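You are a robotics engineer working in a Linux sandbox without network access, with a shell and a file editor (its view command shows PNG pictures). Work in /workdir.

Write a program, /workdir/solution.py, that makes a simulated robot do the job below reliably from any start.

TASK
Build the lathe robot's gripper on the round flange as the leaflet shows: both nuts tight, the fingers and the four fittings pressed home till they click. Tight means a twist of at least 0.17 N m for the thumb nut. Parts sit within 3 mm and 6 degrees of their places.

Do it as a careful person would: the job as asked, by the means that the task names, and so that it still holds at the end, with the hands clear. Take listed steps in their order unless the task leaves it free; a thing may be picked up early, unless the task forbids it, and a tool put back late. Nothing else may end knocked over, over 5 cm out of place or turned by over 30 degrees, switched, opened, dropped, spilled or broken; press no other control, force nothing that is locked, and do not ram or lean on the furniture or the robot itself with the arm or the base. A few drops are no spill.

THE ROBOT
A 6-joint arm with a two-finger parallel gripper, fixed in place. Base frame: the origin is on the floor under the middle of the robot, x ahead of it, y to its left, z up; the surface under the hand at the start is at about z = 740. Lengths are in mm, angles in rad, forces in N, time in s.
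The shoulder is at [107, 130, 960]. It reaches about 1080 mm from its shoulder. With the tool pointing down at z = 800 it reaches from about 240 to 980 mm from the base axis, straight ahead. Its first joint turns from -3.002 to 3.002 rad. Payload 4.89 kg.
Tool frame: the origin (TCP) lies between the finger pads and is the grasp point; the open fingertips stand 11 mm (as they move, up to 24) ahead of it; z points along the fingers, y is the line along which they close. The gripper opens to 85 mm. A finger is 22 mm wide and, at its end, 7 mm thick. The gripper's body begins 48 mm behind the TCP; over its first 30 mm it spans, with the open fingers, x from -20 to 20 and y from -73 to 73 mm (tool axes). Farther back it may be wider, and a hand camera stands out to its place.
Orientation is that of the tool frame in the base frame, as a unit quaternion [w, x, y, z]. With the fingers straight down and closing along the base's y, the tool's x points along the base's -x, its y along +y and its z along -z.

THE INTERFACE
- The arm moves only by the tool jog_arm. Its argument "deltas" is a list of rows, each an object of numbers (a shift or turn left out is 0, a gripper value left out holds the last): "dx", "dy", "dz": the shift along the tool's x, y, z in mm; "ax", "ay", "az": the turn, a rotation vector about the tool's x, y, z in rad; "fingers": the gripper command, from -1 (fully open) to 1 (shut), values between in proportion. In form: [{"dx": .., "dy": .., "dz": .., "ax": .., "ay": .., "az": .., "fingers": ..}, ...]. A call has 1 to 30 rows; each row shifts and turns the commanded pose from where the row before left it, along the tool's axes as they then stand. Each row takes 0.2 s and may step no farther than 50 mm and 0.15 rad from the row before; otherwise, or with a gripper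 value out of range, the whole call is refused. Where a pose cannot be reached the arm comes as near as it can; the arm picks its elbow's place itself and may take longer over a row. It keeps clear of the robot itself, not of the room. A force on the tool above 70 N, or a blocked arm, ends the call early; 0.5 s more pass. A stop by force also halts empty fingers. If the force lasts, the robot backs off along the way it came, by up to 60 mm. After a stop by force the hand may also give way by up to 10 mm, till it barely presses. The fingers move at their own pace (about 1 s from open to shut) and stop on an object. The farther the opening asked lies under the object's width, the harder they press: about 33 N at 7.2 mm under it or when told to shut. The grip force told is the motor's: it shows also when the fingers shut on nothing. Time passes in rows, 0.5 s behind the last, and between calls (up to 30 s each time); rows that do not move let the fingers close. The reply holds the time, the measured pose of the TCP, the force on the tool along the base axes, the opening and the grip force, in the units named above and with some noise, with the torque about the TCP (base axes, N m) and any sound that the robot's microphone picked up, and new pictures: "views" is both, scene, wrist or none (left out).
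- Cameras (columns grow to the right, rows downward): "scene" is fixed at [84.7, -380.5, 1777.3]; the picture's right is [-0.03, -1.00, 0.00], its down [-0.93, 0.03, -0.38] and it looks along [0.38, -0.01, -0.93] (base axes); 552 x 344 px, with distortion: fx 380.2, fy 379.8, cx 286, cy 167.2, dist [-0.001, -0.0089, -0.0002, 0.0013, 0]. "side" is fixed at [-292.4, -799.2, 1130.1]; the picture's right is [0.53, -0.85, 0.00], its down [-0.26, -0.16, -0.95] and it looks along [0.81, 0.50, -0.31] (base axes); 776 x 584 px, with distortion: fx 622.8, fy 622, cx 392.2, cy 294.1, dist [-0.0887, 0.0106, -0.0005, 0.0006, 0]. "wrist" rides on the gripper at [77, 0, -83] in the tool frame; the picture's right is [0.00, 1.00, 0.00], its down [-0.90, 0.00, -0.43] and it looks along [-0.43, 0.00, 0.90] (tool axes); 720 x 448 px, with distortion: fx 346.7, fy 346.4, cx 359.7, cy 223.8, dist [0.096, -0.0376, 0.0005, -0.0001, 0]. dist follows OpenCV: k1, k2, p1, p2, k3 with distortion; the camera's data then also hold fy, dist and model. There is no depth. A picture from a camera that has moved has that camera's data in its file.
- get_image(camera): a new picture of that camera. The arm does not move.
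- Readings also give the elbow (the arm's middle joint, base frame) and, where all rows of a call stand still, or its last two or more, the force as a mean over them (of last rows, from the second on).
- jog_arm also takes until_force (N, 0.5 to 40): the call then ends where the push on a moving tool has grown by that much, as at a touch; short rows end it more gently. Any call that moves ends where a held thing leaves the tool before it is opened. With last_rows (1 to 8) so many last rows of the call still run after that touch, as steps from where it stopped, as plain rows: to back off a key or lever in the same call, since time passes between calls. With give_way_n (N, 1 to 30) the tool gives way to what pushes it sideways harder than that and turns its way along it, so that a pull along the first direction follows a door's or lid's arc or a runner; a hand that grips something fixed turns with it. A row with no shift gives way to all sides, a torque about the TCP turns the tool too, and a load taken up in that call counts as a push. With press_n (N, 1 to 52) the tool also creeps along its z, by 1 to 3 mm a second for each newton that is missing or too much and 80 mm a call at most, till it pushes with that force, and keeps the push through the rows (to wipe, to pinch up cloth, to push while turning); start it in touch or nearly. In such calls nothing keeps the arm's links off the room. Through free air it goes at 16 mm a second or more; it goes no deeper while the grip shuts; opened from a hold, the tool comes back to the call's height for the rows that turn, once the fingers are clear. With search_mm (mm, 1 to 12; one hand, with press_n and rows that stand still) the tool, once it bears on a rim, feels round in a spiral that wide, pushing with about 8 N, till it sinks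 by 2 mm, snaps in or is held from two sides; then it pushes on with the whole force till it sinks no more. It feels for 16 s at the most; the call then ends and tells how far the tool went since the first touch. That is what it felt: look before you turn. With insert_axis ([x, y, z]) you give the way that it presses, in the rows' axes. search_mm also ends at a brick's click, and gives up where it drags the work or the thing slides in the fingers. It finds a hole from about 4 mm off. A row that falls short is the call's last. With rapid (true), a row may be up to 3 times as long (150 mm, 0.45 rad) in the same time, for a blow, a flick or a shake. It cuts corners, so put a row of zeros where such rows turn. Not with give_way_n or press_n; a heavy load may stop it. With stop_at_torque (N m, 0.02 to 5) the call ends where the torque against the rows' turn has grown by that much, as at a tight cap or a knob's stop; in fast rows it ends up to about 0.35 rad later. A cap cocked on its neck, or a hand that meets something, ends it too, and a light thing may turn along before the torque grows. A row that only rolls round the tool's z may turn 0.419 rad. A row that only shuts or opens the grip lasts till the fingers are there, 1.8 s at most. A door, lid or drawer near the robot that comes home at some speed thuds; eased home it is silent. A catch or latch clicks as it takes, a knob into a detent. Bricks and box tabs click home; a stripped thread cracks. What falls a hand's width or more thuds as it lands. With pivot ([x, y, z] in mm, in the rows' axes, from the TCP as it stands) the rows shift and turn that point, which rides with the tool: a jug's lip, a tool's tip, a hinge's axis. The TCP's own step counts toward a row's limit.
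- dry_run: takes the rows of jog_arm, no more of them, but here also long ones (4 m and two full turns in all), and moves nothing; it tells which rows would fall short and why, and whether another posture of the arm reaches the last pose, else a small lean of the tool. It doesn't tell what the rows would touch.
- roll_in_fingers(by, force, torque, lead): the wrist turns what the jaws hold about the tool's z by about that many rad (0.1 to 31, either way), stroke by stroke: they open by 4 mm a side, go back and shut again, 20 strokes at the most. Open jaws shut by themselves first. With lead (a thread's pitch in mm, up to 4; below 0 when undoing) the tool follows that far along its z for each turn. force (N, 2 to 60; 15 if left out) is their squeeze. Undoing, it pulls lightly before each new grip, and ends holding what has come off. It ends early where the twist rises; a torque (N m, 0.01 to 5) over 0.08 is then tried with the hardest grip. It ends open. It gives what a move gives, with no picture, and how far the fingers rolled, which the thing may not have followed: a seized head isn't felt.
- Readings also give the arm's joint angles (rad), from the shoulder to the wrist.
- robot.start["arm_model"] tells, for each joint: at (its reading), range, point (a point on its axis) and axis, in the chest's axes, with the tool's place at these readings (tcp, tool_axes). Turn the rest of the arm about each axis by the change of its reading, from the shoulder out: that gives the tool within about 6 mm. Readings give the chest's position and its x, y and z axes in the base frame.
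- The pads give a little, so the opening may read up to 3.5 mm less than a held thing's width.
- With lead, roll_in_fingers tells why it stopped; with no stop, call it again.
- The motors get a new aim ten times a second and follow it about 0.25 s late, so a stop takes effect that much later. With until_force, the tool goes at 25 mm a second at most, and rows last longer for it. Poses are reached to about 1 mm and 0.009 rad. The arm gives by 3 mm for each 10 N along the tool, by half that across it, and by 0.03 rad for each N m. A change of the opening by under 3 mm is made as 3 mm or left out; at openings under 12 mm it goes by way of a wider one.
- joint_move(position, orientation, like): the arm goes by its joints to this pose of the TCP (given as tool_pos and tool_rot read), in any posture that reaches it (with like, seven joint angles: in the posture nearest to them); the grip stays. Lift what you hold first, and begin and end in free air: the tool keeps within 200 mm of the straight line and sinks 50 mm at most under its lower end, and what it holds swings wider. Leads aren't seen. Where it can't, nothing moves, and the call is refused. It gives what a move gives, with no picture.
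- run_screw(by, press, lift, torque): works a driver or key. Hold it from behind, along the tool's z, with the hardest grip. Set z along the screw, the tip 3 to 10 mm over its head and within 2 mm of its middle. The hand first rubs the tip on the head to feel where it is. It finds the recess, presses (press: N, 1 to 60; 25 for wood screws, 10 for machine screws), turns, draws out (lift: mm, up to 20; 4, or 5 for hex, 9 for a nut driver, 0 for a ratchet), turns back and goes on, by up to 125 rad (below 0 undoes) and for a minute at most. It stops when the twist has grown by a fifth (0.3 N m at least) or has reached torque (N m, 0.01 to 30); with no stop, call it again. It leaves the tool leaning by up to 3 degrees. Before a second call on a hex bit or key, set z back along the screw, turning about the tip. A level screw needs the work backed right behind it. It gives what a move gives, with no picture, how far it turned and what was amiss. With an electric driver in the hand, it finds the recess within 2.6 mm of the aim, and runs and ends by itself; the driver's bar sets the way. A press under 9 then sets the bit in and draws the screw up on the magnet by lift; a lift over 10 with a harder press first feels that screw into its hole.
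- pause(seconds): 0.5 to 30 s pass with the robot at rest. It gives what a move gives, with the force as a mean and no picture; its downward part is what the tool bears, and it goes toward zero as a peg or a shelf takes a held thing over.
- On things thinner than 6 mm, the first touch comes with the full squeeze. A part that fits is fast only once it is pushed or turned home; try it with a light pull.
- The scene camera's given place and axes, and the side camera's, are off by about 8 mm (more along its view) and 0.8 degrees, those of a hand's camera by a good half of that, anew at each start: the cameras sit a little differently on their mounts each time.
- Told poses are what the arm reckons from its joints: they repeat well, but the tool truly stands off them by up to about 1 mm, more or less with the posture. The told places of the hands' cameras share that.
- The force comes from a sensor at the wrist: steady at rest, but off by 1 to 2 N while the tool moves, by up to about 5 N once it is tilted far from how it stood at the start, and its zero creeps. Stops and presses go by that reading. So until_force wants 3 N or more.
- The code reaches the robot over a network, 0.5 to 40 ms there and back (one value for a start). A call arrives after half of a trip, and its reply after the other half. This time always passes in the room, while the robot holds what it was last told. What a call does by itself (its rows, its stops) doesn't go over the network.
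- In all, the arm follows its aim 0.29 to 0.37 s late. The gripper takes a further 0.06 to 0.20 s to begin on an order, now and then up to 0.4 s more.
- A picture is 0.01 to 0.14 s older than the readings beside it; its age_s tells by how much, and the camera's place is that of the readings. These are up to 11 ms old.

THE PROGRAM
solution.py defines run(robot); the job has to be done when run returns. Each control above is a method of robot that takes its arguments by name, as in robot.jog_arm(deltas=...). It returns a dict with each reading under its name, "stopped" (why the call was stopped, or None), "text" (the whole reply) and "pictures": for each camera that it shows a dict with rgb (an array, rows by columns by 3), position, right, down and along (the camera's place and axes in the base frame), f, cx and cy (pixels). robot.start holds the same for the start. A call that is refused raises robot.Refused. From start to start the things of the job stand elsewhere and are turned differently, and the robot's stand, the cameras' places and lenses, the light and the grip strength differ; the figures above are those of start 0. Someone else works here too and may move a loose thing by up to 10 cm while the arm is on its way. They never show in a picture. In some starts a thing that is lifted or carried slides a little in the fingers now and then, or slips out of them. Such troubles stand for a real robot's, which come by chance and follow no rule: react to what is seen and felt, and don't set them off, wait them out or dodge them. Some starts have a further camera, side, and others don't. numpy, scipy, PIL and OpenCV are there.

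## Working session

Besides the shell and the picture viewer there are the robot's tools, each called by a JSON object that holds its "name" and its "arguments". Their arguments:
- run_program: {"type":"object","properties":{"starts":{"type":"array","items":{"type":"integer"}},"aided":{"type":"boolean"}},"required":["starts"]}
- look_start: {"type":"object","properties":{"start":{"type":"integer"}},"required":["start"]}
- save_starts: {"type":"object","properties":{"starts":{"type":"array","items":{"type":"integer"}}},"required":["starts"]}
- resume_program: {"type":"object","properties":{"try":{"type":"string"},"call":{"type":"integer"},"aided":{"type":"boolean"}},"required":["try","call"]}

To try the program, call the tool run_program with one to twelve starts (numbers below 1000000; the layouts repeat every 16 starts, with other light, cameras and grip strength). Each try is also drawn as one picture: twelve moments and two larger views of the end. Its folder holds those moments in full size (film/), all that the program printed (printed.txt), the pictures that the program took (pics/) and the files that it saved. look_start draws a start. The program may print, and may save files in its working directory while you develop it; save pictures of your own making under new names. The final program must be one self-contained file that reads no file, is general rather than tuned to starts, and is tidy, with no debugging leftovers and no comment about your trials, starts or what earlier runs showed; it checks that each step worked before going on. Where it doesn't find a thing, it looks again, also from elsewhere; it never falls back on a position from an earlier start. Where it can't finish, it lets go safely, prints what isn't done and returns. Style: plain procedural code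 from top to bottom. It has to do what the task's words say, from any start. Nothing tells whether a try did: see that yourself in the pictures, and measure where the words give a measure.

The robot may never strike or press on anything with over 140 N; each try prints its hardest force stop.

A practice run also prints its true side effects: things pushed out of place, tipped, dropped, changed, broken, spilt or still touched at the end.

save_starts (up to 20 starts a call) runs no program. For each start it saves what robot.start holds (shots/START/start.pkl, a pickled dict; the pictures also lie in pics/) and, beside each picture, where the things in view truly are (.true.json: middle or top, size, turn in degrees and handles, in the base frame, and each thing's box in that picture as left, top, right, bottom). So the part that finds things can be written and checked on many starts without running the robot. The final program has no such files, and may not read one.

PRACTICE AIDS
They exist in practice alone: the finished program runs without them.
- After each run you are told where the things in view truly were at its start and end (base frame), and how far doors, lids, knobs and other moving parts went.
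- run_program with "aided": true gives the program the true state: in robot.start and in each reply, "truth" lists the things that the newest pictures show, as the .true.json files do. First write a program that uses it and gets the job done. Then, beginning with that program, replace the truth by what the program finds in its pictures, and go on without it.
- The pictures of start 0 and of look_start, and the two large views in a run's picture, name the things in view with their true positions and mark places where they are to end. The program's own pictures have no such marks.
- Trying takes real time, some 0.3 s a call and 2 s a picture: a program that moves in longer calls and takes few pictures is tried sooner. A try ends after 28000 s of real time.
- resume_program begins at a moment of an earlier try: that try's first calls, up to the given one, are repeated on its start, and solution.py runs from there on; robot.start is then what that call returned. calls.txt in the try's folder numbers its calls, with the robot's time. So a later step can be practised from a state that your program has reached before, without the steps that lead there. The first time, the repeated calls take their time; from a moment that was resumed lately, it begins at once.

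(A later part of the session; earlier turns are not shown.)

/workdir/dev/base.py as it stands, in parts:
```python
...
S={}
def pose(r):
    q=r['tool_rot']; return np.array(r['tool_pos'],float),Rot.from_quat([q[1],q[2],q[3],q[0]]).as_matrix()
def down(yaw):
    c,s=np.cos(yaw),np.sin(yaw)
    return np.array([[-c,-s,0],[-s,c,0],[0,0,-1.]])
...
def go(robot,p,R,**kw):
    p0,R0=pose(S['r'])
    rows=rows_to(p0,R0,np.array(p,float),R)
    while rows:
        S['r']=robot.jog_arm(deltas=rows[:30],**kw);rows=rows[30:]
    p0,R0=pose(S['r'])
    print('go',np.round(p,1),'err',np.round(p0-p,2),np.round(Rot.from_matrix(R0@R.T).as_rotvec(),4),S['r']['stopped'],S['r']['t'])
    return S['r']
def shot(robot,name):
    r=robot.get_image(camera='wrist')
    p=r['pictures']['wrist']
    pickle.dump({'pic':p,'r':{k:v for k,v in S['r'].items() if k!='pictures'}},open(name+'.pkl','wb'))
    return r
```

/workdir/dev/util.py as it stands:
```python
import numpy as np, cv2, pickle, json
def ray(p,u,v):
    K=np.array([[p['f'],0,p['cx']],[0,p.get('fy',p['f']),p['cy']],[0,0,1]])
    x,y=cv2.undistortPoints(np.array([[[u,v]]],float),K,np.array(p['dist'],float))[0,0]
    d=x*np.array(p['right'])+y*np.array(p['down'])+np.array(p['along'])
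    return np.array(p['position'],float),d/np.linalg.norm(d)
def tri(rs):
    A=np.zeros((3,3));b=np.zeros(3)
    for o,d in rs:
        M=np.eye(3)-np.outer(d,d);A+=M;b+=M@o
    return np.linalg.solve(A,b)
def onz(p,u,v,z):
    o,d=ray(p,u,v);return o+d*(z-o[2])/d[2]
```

{"name": "run_program", "arguments": {"starts": [0]}}

```text
start 0: the program ran to its end; ended at 25 s after 33 calls; force stops 0; side effects: none; picture: runs/003_start0/film.png
truly, at the start (base frame, mm): coil spring middle [528.0, -80.0, 747.0], turned -7.0 degrees; cylinder housing middle [425.0, -221.0, 755.0], turned -149.0 degrees; piston middle [775.0, -152.0, 758.0], turned -176.0 degrees; jaw guide middle [615.0, -212.0, 752.0], turned 60.0 degrees; brass wedge middle [757.0, -222.0, 748.0], turned 81.0 degrees; cover plate middle [652.0, 4.0, 744.0], turned -56.0 degrees; sliding jaw middle [592.0, -337.0, 761.0], turned 31.0 degrees; grip pad middle [361.0, -371.0, 756.0], turned 38.0 degrees; sliding jaw middle [309.0, -510.0, 761.0], turned -20.0 degrees; grip pad middle [127.0, -534.0, 756.0], turned -129.0 degrees; gripper finger middle [400.0, -697.0, 764.0], turned 105.0 degrees; thumb nut middle [409.0, -419.0, 756.0], turned 38.0 degrees; gripper finger middle [330.0, -695.0, 764.0], turned -152.0 degrees; thumb nut middle [224.0, -561.0, 756.0], turned -13.0 degrees; red air valve middle [407.0, -607.0, 760.0], turned -120.0 degrees; brass nozzle middle [394.0, -560.0, 784.0], turned -135.0 degrees
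truly, at the end (base frame, mm): coil spring middle [528.0, -80.0, 747.0], turned -7.0 degrees; cylinder housing middle [425.0, -221.0, 755.0], turned -149.0 degrees; piston middle [775.0, -152.0, 758.0], turned -176.0 degrees; jaw guide middle [615.0, -212.0, 752.0], turned 60.0 degrees; brass wedge middle [757.0, -222.0, 748.0], turned 81.0 degrees; cover plate middle [652.0, 4.0, 744.0], turned -56.0 degrees; sliding jaw middle [592.0, -337.0, 761.0], turned 31.0 degrees; grip pad middle [361.0, -371.0, 756.0], turned 38.0 degrees; sliding jaw middle [309.0, -510.0, 761.0], turned -20.0 degrees; grip pad middle [127.0, -534.0, 756.0], turned -129.0 degrees; gripper finger middle [400.0, -697.0, 764.0], turned 105.0 degrees; thumb nut middle [409.0, -419.0, 756.0], turned 38.0 degrees; gripper finger middle [330.0, -695.0, 764.0], turned -152.0 degrees; thumb nut middle [224.0, -561.0, 756.0], turned -13.0 degrees; red air valve middle [407.0, -607.0, 760.0], turned -120.0 degrees; brass nozzle middle [394.0, -560.0, 784.0], turned -135.0 degrees
[-0.70626708 -0.70793815  0.00322278] [-0.39994932  0.34036469 -0.85099496] [ 0.60135487 -0.60231867 -0.52352776]
go [ 480 -350 1050] err [ 0.7  0.1 -0.3] [ 0.0029 -0.0034 -0.0023] None 2.4
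go [ 569.2 -478.3  991.6] err [-0.45  0.41 -0.29] [ 0.0018  0.0096 -0.0003] None 4.0
taken
t: 4.9
tool_pos: [568.9, -477.7, 991.2]
tool_rot: [0.257, 0.359, 0.889, -0.118]
wrist_force: [2.0, -0.2, 1.9]
mean force: [1.75, -0.42, 2.08]
torque: [0.1, 0.34, -0.07]
grip_width: 85.2
grip_force: 0.0
joint angles: [-0.979, 0.34, 0.0, 1.826, 2.733, 1.48, -0.185]
elbow: [145.1, -114.0, 1361.1]
joints allow a turn about the tool's z of: [3.142, -2.793]
chest position: [0.0, -0.1, 960.0]
chest axes: [[1.0, 0.0, 0.0], [0.0, 1.0, 0.0], [0.0, 0.0, 1.0]]
go [ 775.3 -468.2  987.9] err [0.56 1.53 1.24] [-0.0003 -0.0005  0.0007] None 6.7
go [ 722.4 -521.3  988.1] err [-0.17 -1.38 -0.3 ] [-0.0004 -0.0046  0.0034] None 7.7
go [ 669.4 -574.4  988.3] err [0.2  0.32 0.46] [-0.0012 -0.0028  0.0002] None 8.9
go [ 616.4 -627.5  988.6] err [-0.73 -0.29  0.32] [-0.0002 -0.0053  0.0009] None 10.0
go [ 563.5 -680.6  988.8] err [ 1.54  1.71 -0.02] [-0.0014  0.0068 -0.0004] None 11.9
go [ 531.5 -653.4  920.7] err [-0.37 -1.12 -0.04] [ 0.     -0.0013 -0.0018] None 13.8
go [ 584.4 -600.3  920.5] err [-0.04  0.18  0.1 ] [-0.003  -0.0021 -0.0003] None 14.8
go [ 637.4 -547.2  920.3] err [-0.21 -0.21  0.44] [-0.0017  0.0063 -0.0011] None 15.9
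go [ 690.4 -494.1  920. ] err [0.42 0.29 0.78] [ 0.0004 -0.0055 -0.0009] None 16.9
go [ 743.3 -441.   919.8] err [-0.55  0.2  -0.88] [ 0.0017  0.0028 -0.0016] None 18.0
go [ 713.4 -415.5  856. ] err [-0.25 -0.03  0.85] [-0.0003 -0.0005  0.0007] None 19.1
go [ 642.7 -486.3  856.3] err [-0.23 -0.94 -0.17] [0.005  0.0021 0.002 ] None 20.3
go [ 572.1 -557.1  856.6] err [-0.1  -0.24 -0.6 ] [-0.0002 -0.0026  0.005 ] None 21.6
go [ 501.5 -627.9  856.9] err [-0.07  0.75  0.48] [-0.002  -0.0026 -0.0039] None 22.8
go [ 569.2 -478.3  991.6] err [ 0.65  0.11 -0.59] [0.0016 0.0056 0.0025] None 25.3
```

```bash
cd /workdir; ls runs/003_start0 runs/003_start0/*/; cat runs/003_start0/calls.txt | head
```

```text
runs/003_start0:
all.pkl
calls.txt
film
film.png
l_-70_-150.pkl
l_-70_-75.pkl
l_-70_0.pkl
l_-70_150.pkl
l_-70_75.pkl
l_10_-150.pkl
l_10_-75.pkl
l_10_0.pkl
l_10_150.pkl
l_10_75.pkl
l_85_-150.pkl
l_85_-50.pkl
l_85_150.pkl
l_85_50.pkl
pics
printed.txt
solution.py

runs/003_start0/film/:
00_0s.png
01_0s.png
02_7s.png
03_7s.png
04_12s.png
05_12s.png
06_17s.png
07_17s.png
08_23s.png
09_23s.png
10_25s.png
11_25s.png

runs/003_start0/pics/:
000_scene.json
000_scene.png
000_side.json
000_side.png
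000_wrist.json
000_wrist.png
003_wrist.json
003_wrist.png
007_wrist.json
007_wrist.png
009_wrist.json
009_wrist.png
011_wrist.json
011_wrist.png
013_wrist.json
013_wrist.png
016_wrist.json
016_wrist.png
018_wrist.json
018_wrist.png
020_wrist.json
020_wrist.png
022_wrist.json
022_wrist.png
025_wrist.json
025_wrist.png
027_wrist.json
027_wrist.png
029_wrist.json
029_wrist.png
031_wrist.json
031_wrist.png
033_wrist.json
033_wrist.png
036_wrist.json
036_wrist.png
1 2.4 s jog_arm
2 4.0 s jog_arm
3 4.0 s get_image
4 4.9 s jog_arm
5 6.7 s jog_arm
6 6.7 s get_image
7 7.7 s jog_arm
8 7.7 s get_image
9 8.9 s jog_arm
10 8.9 s get_image
```

View /workdir/runs/003_start0/film.png

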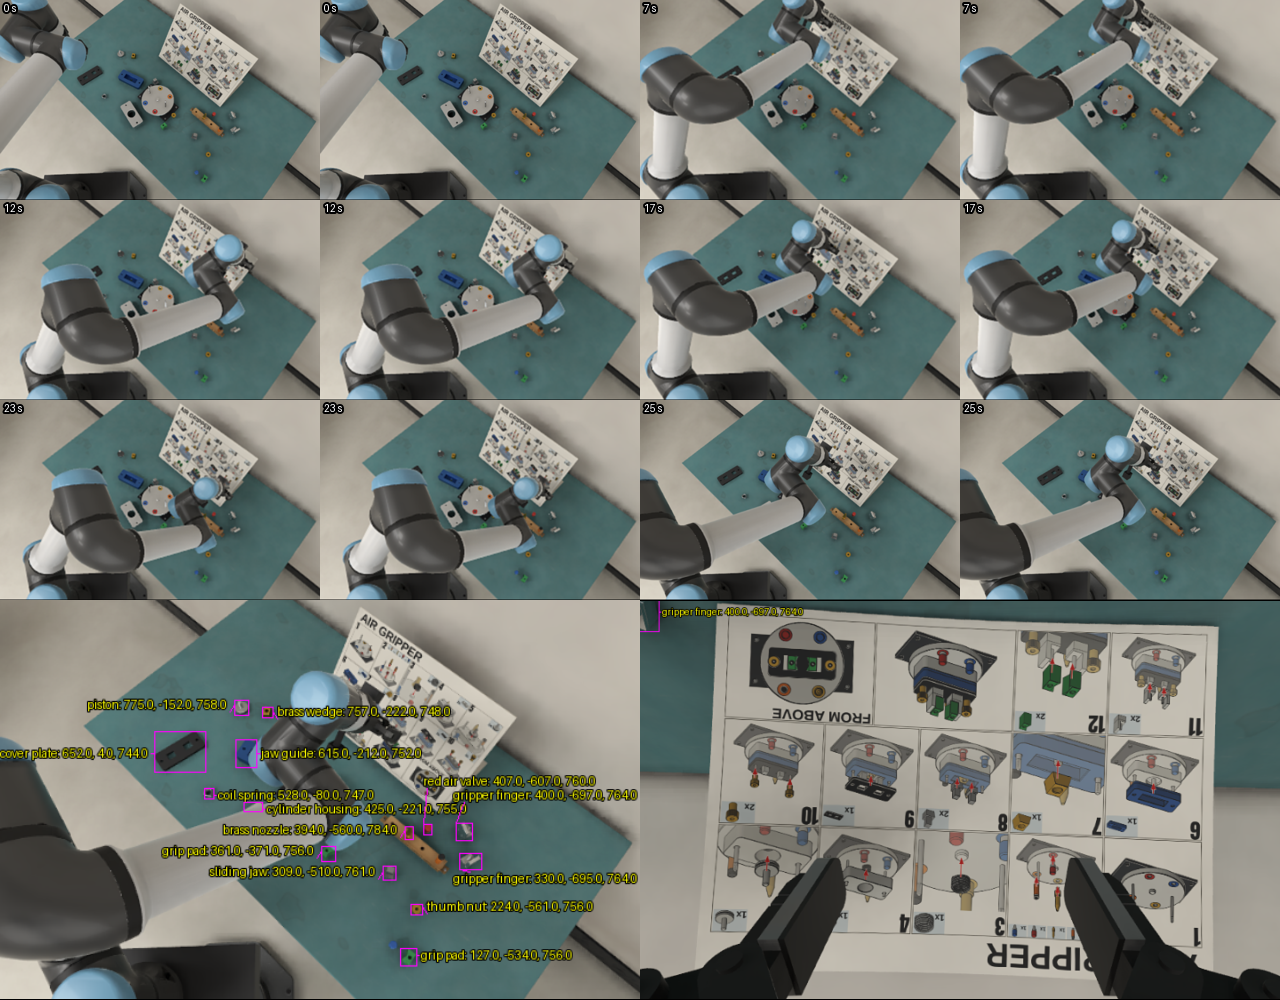

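```bash
cd /workdir; python3 -c "
import pickle,cv2,numpy as np
def L(n,box,s=3):
    im=pickle.load(open('runs/003_start0/'+n+'.pkl','rb'))['pic']['rgb'][::-1,::-1,::-1]
    im=im[box[1]:box[3],box[0]:box[2]]
    im=np.clip(im.astype(float)*1.35,0,255).astype(np.uint8)
    return cv2.resize(im,None,fx=s,fy=s,interpolation=cv2.INTER_CUBIC)
b=(230,100,490,340)
cv2.imwrite('dev/r1.png',np.hstack([L('l_-70_%d'%u,b) for u in (-150,-75,0)]))
cv2.imwrite('dev/r2.png',np.hstack([L('l_-70_%d'%u,b) for u in (75,150)]+[L('l_10_-150',b)]))
cv2.imwrite('dev/r3.png',np.hstack([L('l_10_%d'%u,b) for u in (-75,0,75)]))
cv2.imwrite('dev/r4.png',np.hstack([L('l_10_150',b),L('l_85_-150',b),L('l_85_-50',b)]))
cv2.imwrite('dev/r5.png',np.hstack([L('l_85_50',(200,130,520,370)),L('l_85_150',(200,130,520,370))]))
"
```

```text
(no output)
```

View /workdir/dev/r1.png

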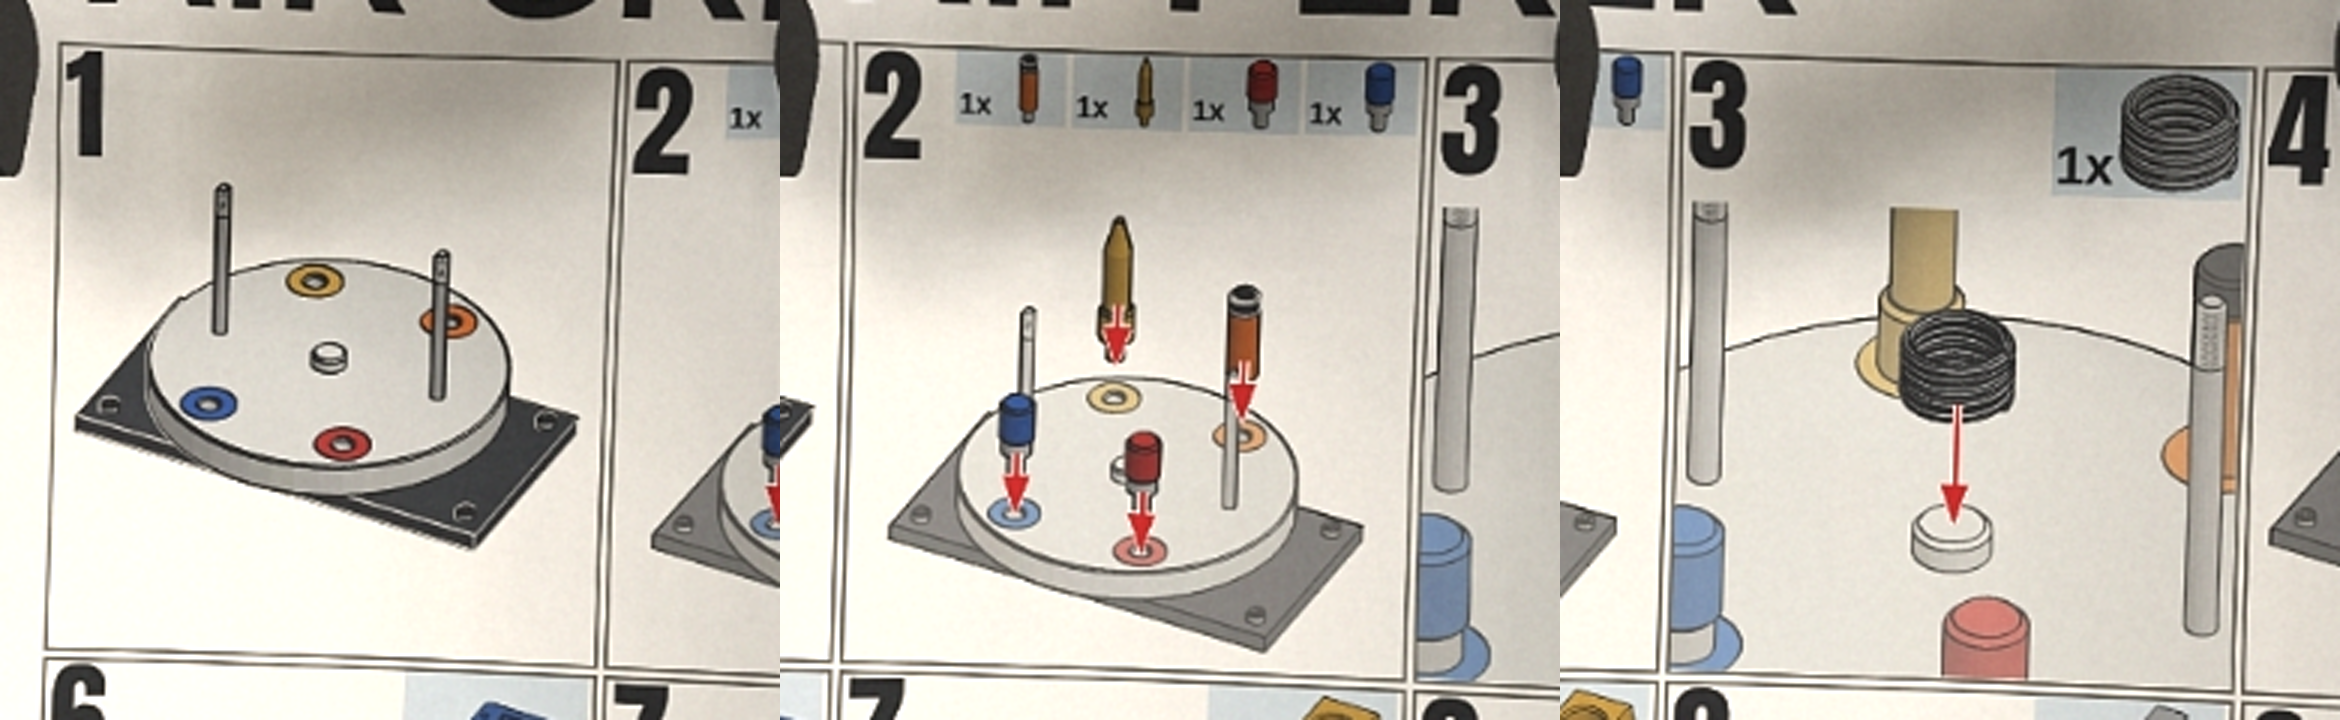

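View /workdir/dev/r2.png

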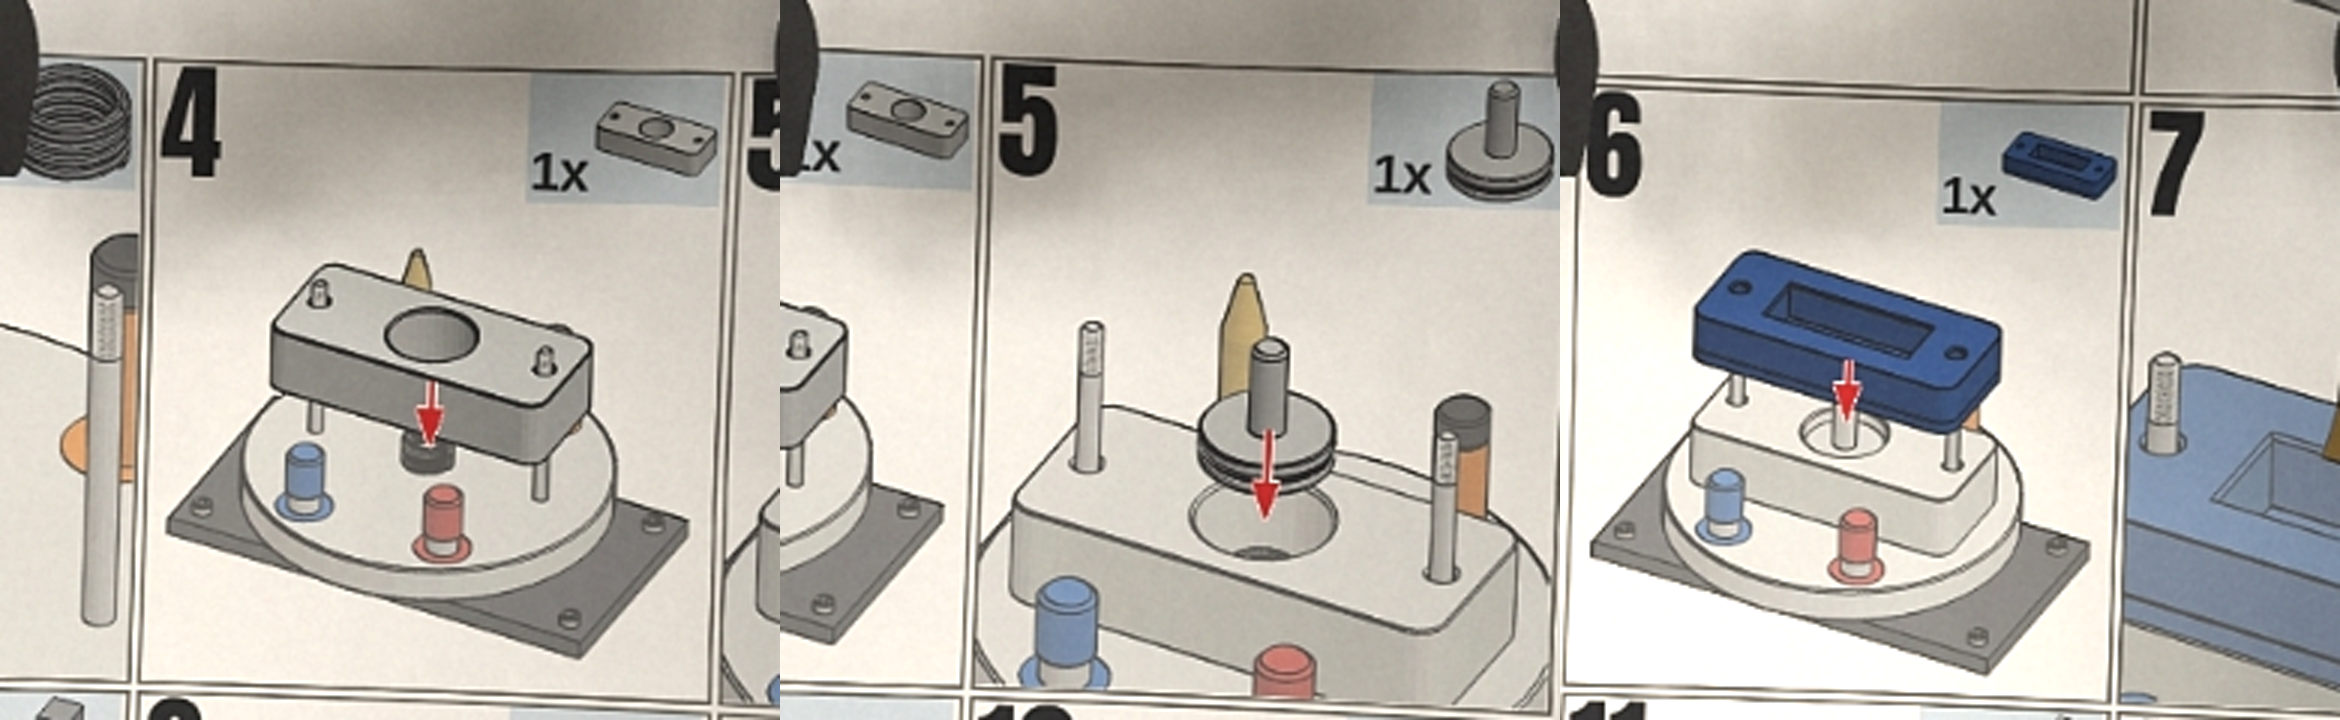

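View /workdir/dev/r3.png

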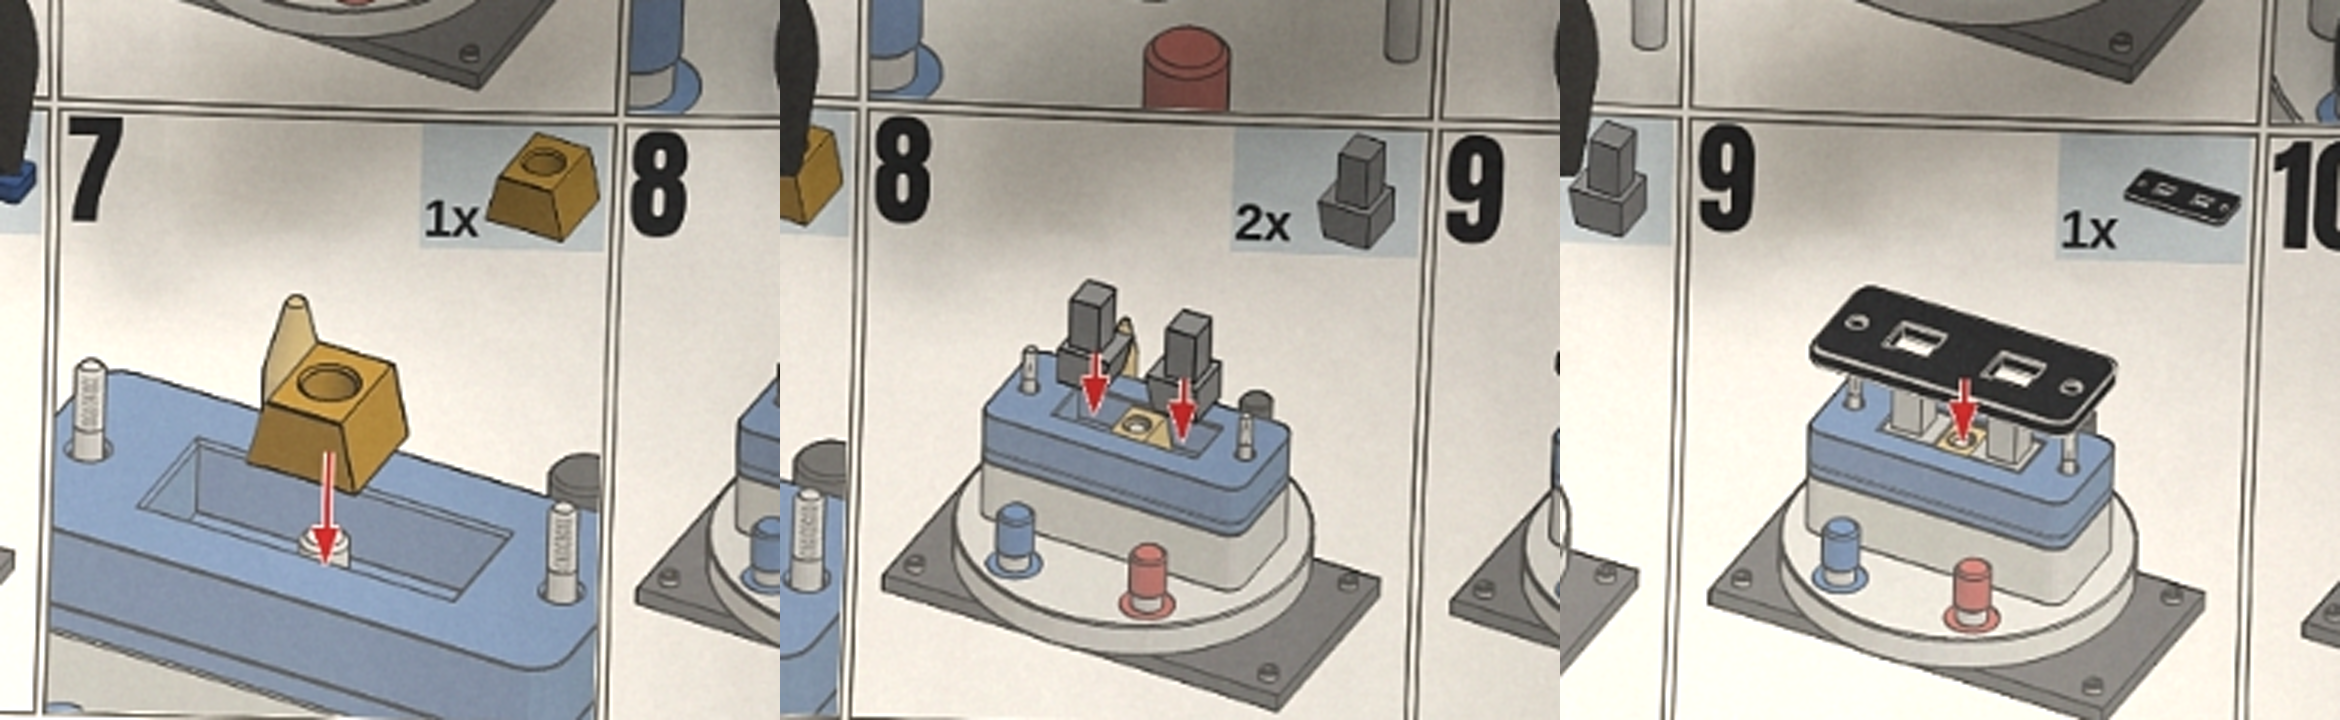

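View /workdir/dev/r4.png

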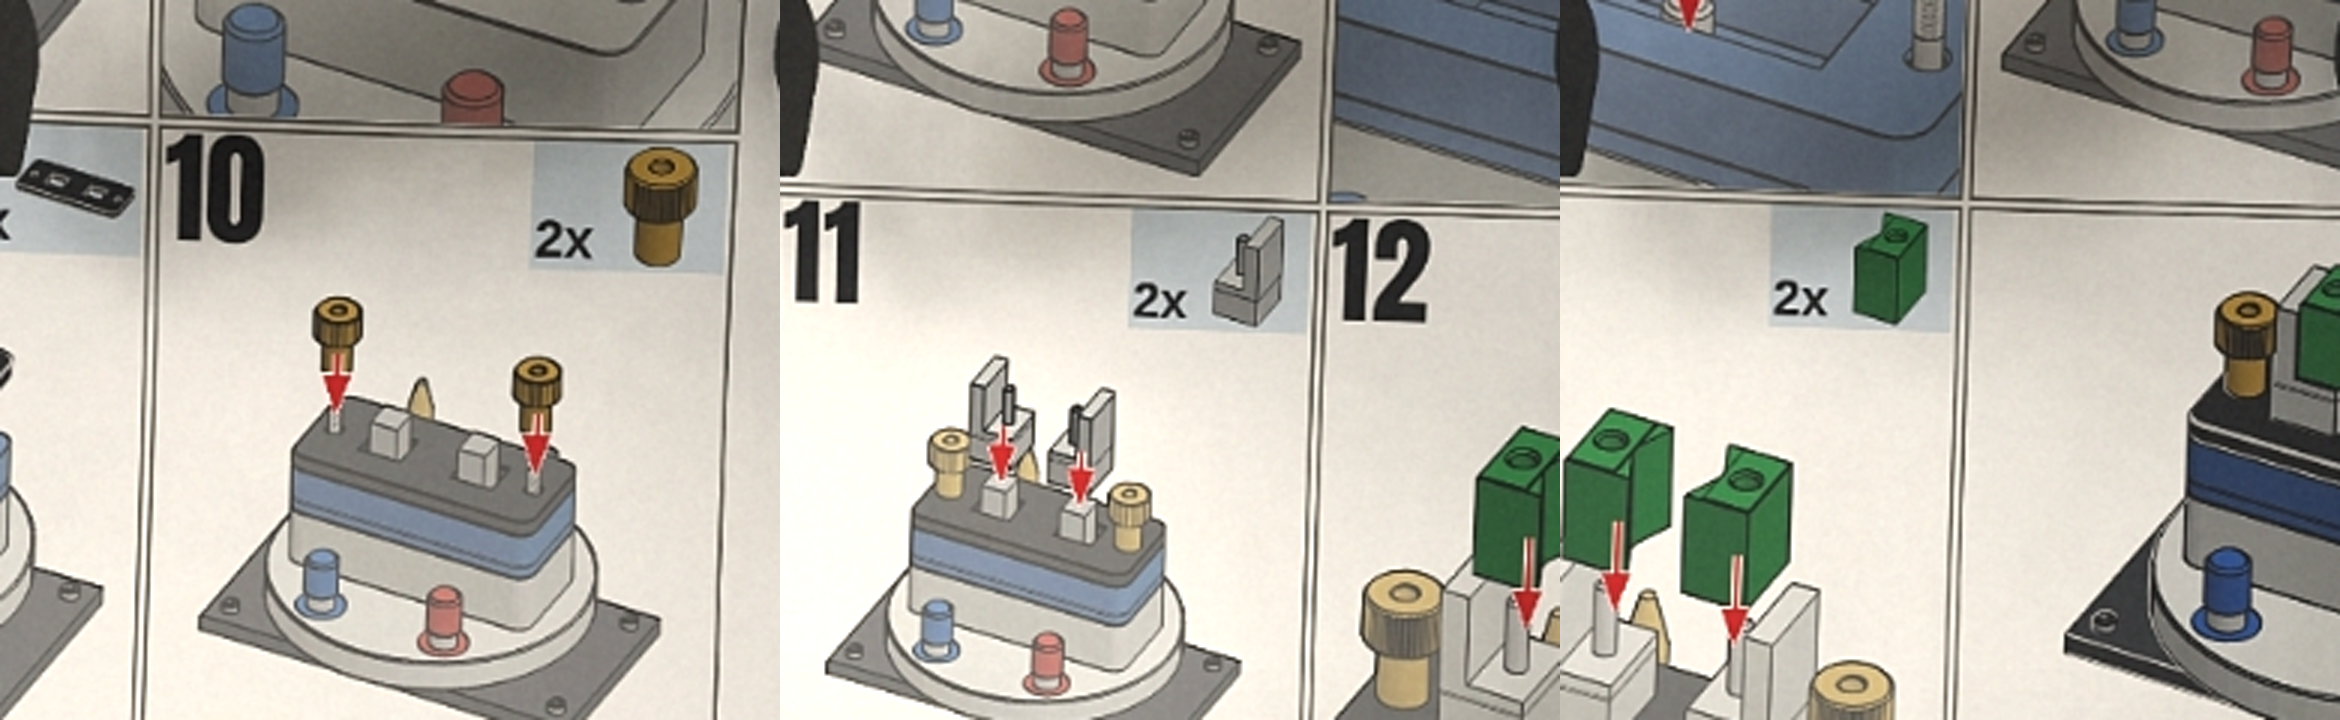

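View /workdir/dev/r5.png

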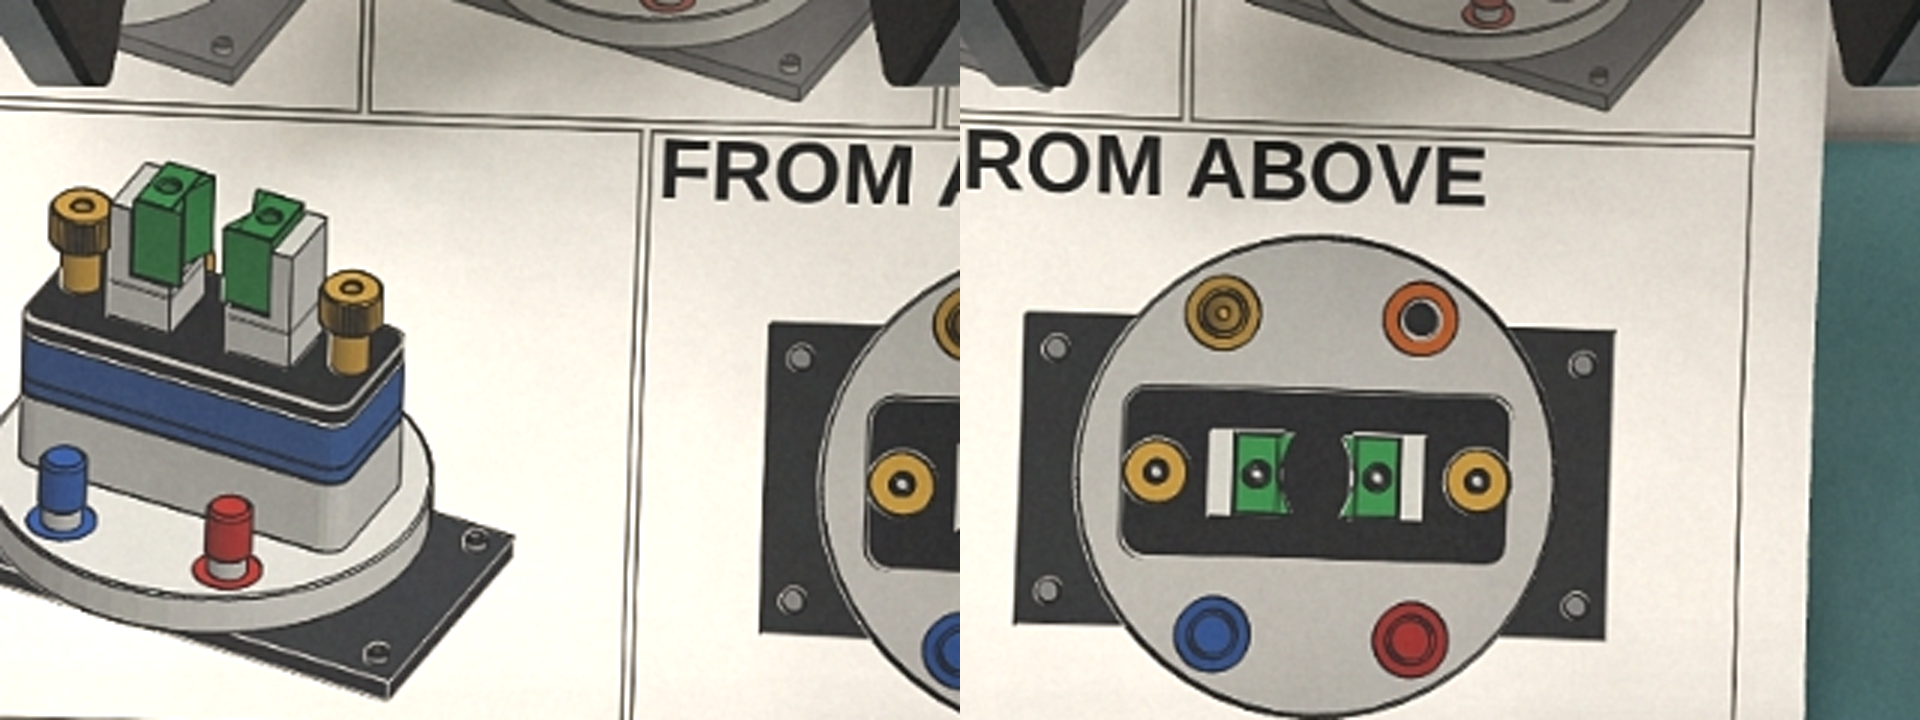

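```bash
cd /workdir
cd dev; python3 -c "
from util import *
for s in range(16):
    print(s,[ (t['name'][:5],t['centre'],t['foot_top_z']) for t in json.load(open(f'../shots/{s}/pics/000_scene.true.json'))['things'] if t['name'] in('brass nozzle','red air valve')])
d=pickle.load(open('../shots/0/start.pkl','rb'))['pictures']
print(onz(d['scene'],339,298,770),onz(d['scene'],383,228,800),onz(d['scene'],127*0+352,307,760))
"; cd ..
cat dev/base.py > solution.py; cat >> solution.py <<'E'
Rc=np.array([[0,1,0],[-0.9035,0,-0.4284],[-0.4284,0,0.9035]]).T
def view(c,yaw,el,d):
    R=down(np.radians(yaw))@Rot.from_rotvec([0,np.radians(el-64.63),0]).as_matrix()
    al=R@Rc[:,2]
    return np.array(c,float)-al*d-R@np.array([77,0,-83.]),R
def see(robot,name,c,yaw,el,d):
    p,R=view(c,yaw,el,d)
    p0,R0=pose(S['r'])
    ym=down(np.radians((yaw+S['yaw'])/2))
    if p0[2]<930: go(robot,[p0[0],p0[1],930],R0)
    go(robot,[(p0[0]+p[0])/2,(p0[1]+p[1])/2,max(950,p[2])],ym)
    go(robot,[p[0],p[1],max(p[2],930)],R)
    if p[2]<930: go(robot,p,R)
    S['yaw']=yaw
    S['r']=robot.pause(seconds=0.5)
    shot(robot,f'{name}_{yaw}_{el}_{d}')
def run(robot):
    S['r']=robot.start;S['yaw']=0
    F=[478,-354,776]
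    for yaw,el,d in ((-45,65,230),(-45,90,220),(-45,45,230),(45,65,230),(45,90,220),(100,65,230),(-135,65,230),(-135,90,220),(-135,45,250),(-190,65,230)):
        see(robot,'flange',F,yaw,el,d)
    for yaw,el,d in ((-135,65,200),(-45,65,200),(-45,35,200),(-45,90,220),(30,45,200)):
        see(robot,'rack',[385,-575,775],yaw,el,d)
    for name,c,vs in (('finger',[330,-695,764],((0,40,150),(-62,40,150),(-152,40,150),(-107,90,170))),
        ('jaw',[309,-510,761],((-110,45,170),(-20,35,150),(70,35,150),(25,90,170))),
        ('nut',[224,-561,756],((25,35,140),(-45,90,170))),
        ('pad',[135,-525,756],((-39,35,150),(-129,35,150),(-219,35,150),(-80,90,170))),
        ('housing',[425,-221,755],((-100,50,190),(-59,90,190))),
        ('spring',[528,-80,747],((-45,35,140),(-45,90,170))),
        ('cover',[652,4,744],((-45,45,170),(34,90,180))),
        ('guide',[615,-212,752],((-30,50,180),(-30,90,180),(-120,65,180))),
        ('piston',[770,-175,752],((-90,35,150),(-10,35,150),(-45,90,170)))):
        for v in vs: see(robot,name,c,*v)
E
```

```text
0 [('red a', [407.0, -607.0, 760.0], [740.0, 780.0]), ('brass', [394.0, -560.0, 784.0], [745.0, 822.0])]
1 [('red a', [436.0, -360.0, 760.0], [740.0, 780.0]), ('brass', [430.0, -596.0, 784.0], [745.0, 822.0])]
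2 [('red a', [542.0, -262.0, 760.0], [740.0, 780.0]), ('brass', [465.0, -631.0, 784.0], [745.0, 822.0])]
3 [('red a', [746.0, -388.0, 760.0], [740.0, 780.0]), ('brass', [465.0, -560.0, 784.0], [745.0, 822.0])]
4 [('red a', [649.0, -800.0, 760.0], [740.0, 780.0]), ('brass', [606.0, -631.0, 784.0], [745.0, 822.0])]
5 [('red a', [612.0, -400.0, 760.0], [740.0, 780.0]), ('brass', [394.0, -560.0, 784.0], [745.0, 822.0])]
6 [('red a', [642.0, -320.0, 760.0], [740.0, 780.0]), ('brass', [501.0, -666.0, 784.0], [745.0, 822.0])]
7 [('red a', [593.0, -465.0, 760.0], [740.0, 780.0]), ('brass', [500.0, -525.0, 784.0], [745.0, 822.0])]
8 [('red a', [731.0, -274.0, 760.0], [740.0, 780.0]), ('brass', [500.0, -525.0, 784.0], [745.0, 822.0])]
9 [('red a', [386.0, -504.0, 760.0], [740.0, 780.0]), ('brass', [359.0, -596.0, 784.0], [745.0, 822.0])]
10 [('red a', [476.0, -416.0, 760.0], [740.0, 780.0]), ('brass', [500.0, -525.0, 784.0], [745.0, 822.0])]
11 [('red a', [534.0, -233.0, 760.0], [740.0, 780.0]), ('brass', [465.0, -560.0, 784.0], [745.0, 822.0])]
12 [('red a', [292.0, -505.0, 760.0], [740.0, 780.0]), ('brass', [536.0, -631.0, 784.0], [745.0, 822.0])]
13 [('red a', [209.0, -507.0, 760.0], [740.0, 780.0]), ('brass', [465.0, -560.0, 784.0], [745.0, 822.0])]
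14 [('red a', [737.0, -297.0, 760.0], [740.0, 780.0]), ('brass', [465.0, -560.0, 784.0], [745.0, 822.0])]
15 [('red a', [302.0, -489.0, 760.0], [740.0, 780.0]), ('brass', [501.0, -666.0, 784.0], [745.0, 822.0])]
[ 135.60130663 -514.95056395  770.        ] [ 303.02910026 -640.06145994  800.        ] [ 113.66565878 -547.09067866  760.        ]
```

{"name": "run_program", "arguments": {"starts": [0]}}

```text
start 0: the program ran to its end; ended at 271 s after 245 calls; force stops 0; side effects: none; picture: runs/004_start0/film.png
truly, at the start (base frame, mm): coil spring middle [528.0, -80.0, 747.0], turned -7.0 degrees; cylinder housing middle [425.0, -221.0, 755.0], turned -149.0 degrees; piston middle [775.0, -152.0, 758.0], turned -176.0 degrees; jaw guide middle [615.0, -212.0, 752.0], turned 60.0 degrees; brass wedge middle [757.0, -222.0, 748.0], turned 81.0 degrees; cover plate middle [652.0, 4.0, 744.0], turned -56.0 degrees; sliding jaw middle [592.0, -337.0, 761.0], turned 31.0 degrees; grip pad middle [361.0, -371.0, 756.0], turned 38.0 degrees; sliding jaw middle [309.0, -510.0, 761.0], turned -20.0 degrees; grip pad middle [127.0, -534.0, 756.0], turned -129.0 degrees; gripper finger middle [400.0, -697.0, 764.0], turned 105.0 degrees; thumb nut middle [409.0, -419.0, 756.0], turned 38.0 degrees; gripper finger middle [330.0, -695.0, 764.0], turned -152.0 degrees; thumb nut middle [224.0, -561.0, 756.0], turned -13.0 degrees; red air valve middle [407.0, -607.0, 760.0], turned -120.0 degrees; brass nozzle middle [394.0, -560.0, 784.0], turned -135.0 degrees
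truly, at the end (base frame, mm): coil spring middle [528.0, -80.0, 747.0], turned -7.0 degrees; cylinder housing middle [425.0, -221.0, 755.0], turned -149.0 degrees; piston middle [775.0, -152.0, 758.0], turned -176.0 degrees; jaw guide middle [615.0, -212.0, 752.0], turned 60.0 degrees; brass wedge middle [757.0, -222.0, 748.0], turned 81.0 degrees; cover plate middle [652.0, 4.0, 744.0], turned -56.0 degrees; sliding jaw middle [592.0, -337.0, 761.0], turned 31.0 degrees; grip pad middle [361.0, -371.0, 756.0], turned 38.0 degrees; sliding jaw middle [309.0, -510.0, 761.0], turned -20.0 degrees; grip pad middle [127.0, -534.0, 756.0], turned -129.0 degrees; gripper finger middle [400.0, -697.0, 764.0], turned 105.0 degrees; thumb nut middle [409.0, -419.0, 756.0], turned 38.0 degrees; gripper finger middle [330.0, -695.0, 764.0], turned -152.0 degrees; thumb nut middle [224.0, -561.0, 756.0], turned -13.0 degrees; red air valve middle [407.0, -607.0, 760.0], turned -120.0 degrees; brass nozzle middle [394.0, -560.0, 784.0], turned -135.0 degrees
38.  18. 930.] err [ 0.39 -0.09 -1.  ] [-0.0037  0.0046 -0.003 ] None 221.0
go [638.   18.  811.9] err [ 0.09 -0.19  0.11] [-0.0026  0.002  -0.0026] None 222.3
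go [637.9  17.8 930. ] err [-0.4 -0.1 -0.7] [ 0.0011 -0.0026  0.0004] None 224.6
go [659.1  20.4 950. ] err [-0.65 -0.41  0.1 ] [ 0.0058 -0.0043  0.004 ] None 226.4
go [680.2  23.  930. ] err [0.7  0.28 0.2 ] [-0.0064  0.0041 -0.0057] None 228.2
go [680.2  23.  816. ] err [ 0.3  -0.02 -0.3 ] [-0.0022  0.0014 -0.0003] None 229.4
go [680.4  23.  930. ] err [-0.6  0.2  0.5] [-0.0003 -0.0042  0.0025] None 231.7
go [638.9 -89.4 950. ] err [-0.14 -0.86 -1.3 ] [0.006  0.0021 0.0031] None 233.5
go [ 597.5 -201.9  930. ] err [0.61 0.29 1.7 ] [-0.0027 -0.0014  0.0011] None 235.1
go [ 597.5 -201.9  829. ] err [-0.39  0.49 -0.92] [-0.0029  0.0025 -0.0055] None 236.3
go [ 597.  -201.3  930. ] err [-0.3 -0.3  0.5] [-0.0005 -0.0019  0.0001] None 238.6
go [ 620.7 -215.2  950. ] err [ 0.17  0.35 -0.7 ] [0.0044 0.0009 0.0016] None 239.7
go [ 644.5 -229.   930. ] err [-0.16 -0.59  0.3 ] [-0.0025 -0.0039  0.0014] None 241.1
go [ 644.5 -229.   824. ] err [ 0.04  0.71 -0.5 ] [0.0001 0.006  0.0015] None 242.3
go [ 644.6 -228.4  930. ] err [-0.2 -0.1  0.8] [-0.0005 -0.0019 -0.0001] None 244.6
go [ 629.7 -220.4  950. ] err [ 0.1  -0.43 -0.5 ] [ 0.0044 -0.0008 -0.0036] None 246.6
go [ 614.8 -212.3  930. ] err [-0.3  -0.95 -0.4 ] [-0.0046  0.0015  0.    ] None 248.4
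go [ 614.8 -212.3  831.6] err [ 0.3   0.95 -0.63] [0.0053 0.0003 0.0028] None 249.6
go [ 615.  -211.3  930. ] err [-0.3  0.1  0.3] [0. 0. 0.] None 251.9
go [ 692.5 -185.7  950. ] err [ 0.4 -0.2 -0.4] [-0.0024  0.0032  0.0008] None 252.9
go [ 770.  -160.1  930. ] err [-0.1   0.21  0.4 ] [ 0.0025 -0.0035 -0.002 ] None 254.7
go [ 770.  -160.1  804. ] err [ 0.   -0.89 -0.26] [ 0.0025 -0.0035 -0.002 ] None 255.9
go [ 769.9 -161.   930. ] err [ 0.   0.7 -0.6] [-0.0004  0.0066  0.0027] None 258.2
go [ 762.6 -166.7  950. ] err [ 0.58 -0.19  0.2 ] [-0.0018  0.0008 -0.0054] None 260.2
go [ 755.3 -172.4  930. ] err [-0.03 -0.29  0.2 ] [-0.0039 -0.0046 -0.0005] None 262.2
go [ 755.3 -172.4  804. ] err [-0.73  1.21  0.34] [-0.0016 -0.0004  0.0001] None 263.5
go [ 754.5 -171.3  930. ] err [ 0.7 -1.3 -0.2] [0. 0. 0.] None 265.8
go [ 774.3 -185.2  950. ] err [ 0.02  0.48 -0.4 ] [0.0005 0.0019 0.0016] None 267.4
go [ 794.1 -199.1  930. ] err [-0.15 -0.55  0.3 ] [ 0.0019 -0.0008  0.0007] None 268.8
go [ 794.1 -199.1  814. ] err [-0.45  0.75  0.1 ] [0.0057 0.0023 0.0017] None 270.0
```

```bash
cd /workdir; cat > dev/mont.py <<'E'
import pickle,cv2,numpy as np,glob,sys,os
def mont(files,out,box,s,cols):
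    ims=[]
    for f in files:
        im=pickle.load(open(f,'rb'))['pic']['rgb'][::-1,::-1,::-1]
        im=cv2.resize(im[box[1]:box[3],box[0]:box[2]],None,fx=s,fy=s,interpolation=cv2.INTER_CUBIC)
        cv2.putText(im,os.path.basename(f)[:-4],(3,16),0,0.55,(0,255,255),1)
        ims.append(im)
    while len(ims)%cols: ims.append(ims[0]*0)
    cv2.imwrite(out,np.vstack([np.hstack(ims[i:i+cols]) for i in range(0,len(ims),cols)]))
E
cd dev; python3 -c "
from mont import *
D='../runs/004_start0/'
mont([D+n+'.pkl' for n in ('flange_-45_65_230','flange_-45_90_220','flange_-135_45_250','rack_-45_35_200','rack_-45_90_220','rack_30_45_200')],'m1.png',(160,70,560,380),1.6,3)
mont(sorted(glob.glob(D+'finger*'))+sorted(glob.glob(D+'jaw*'))+sorted(glob.glob(D+'pad*')),'m2.png',(285,149,435,299),3,4)
"
```

```text
(no output)
```

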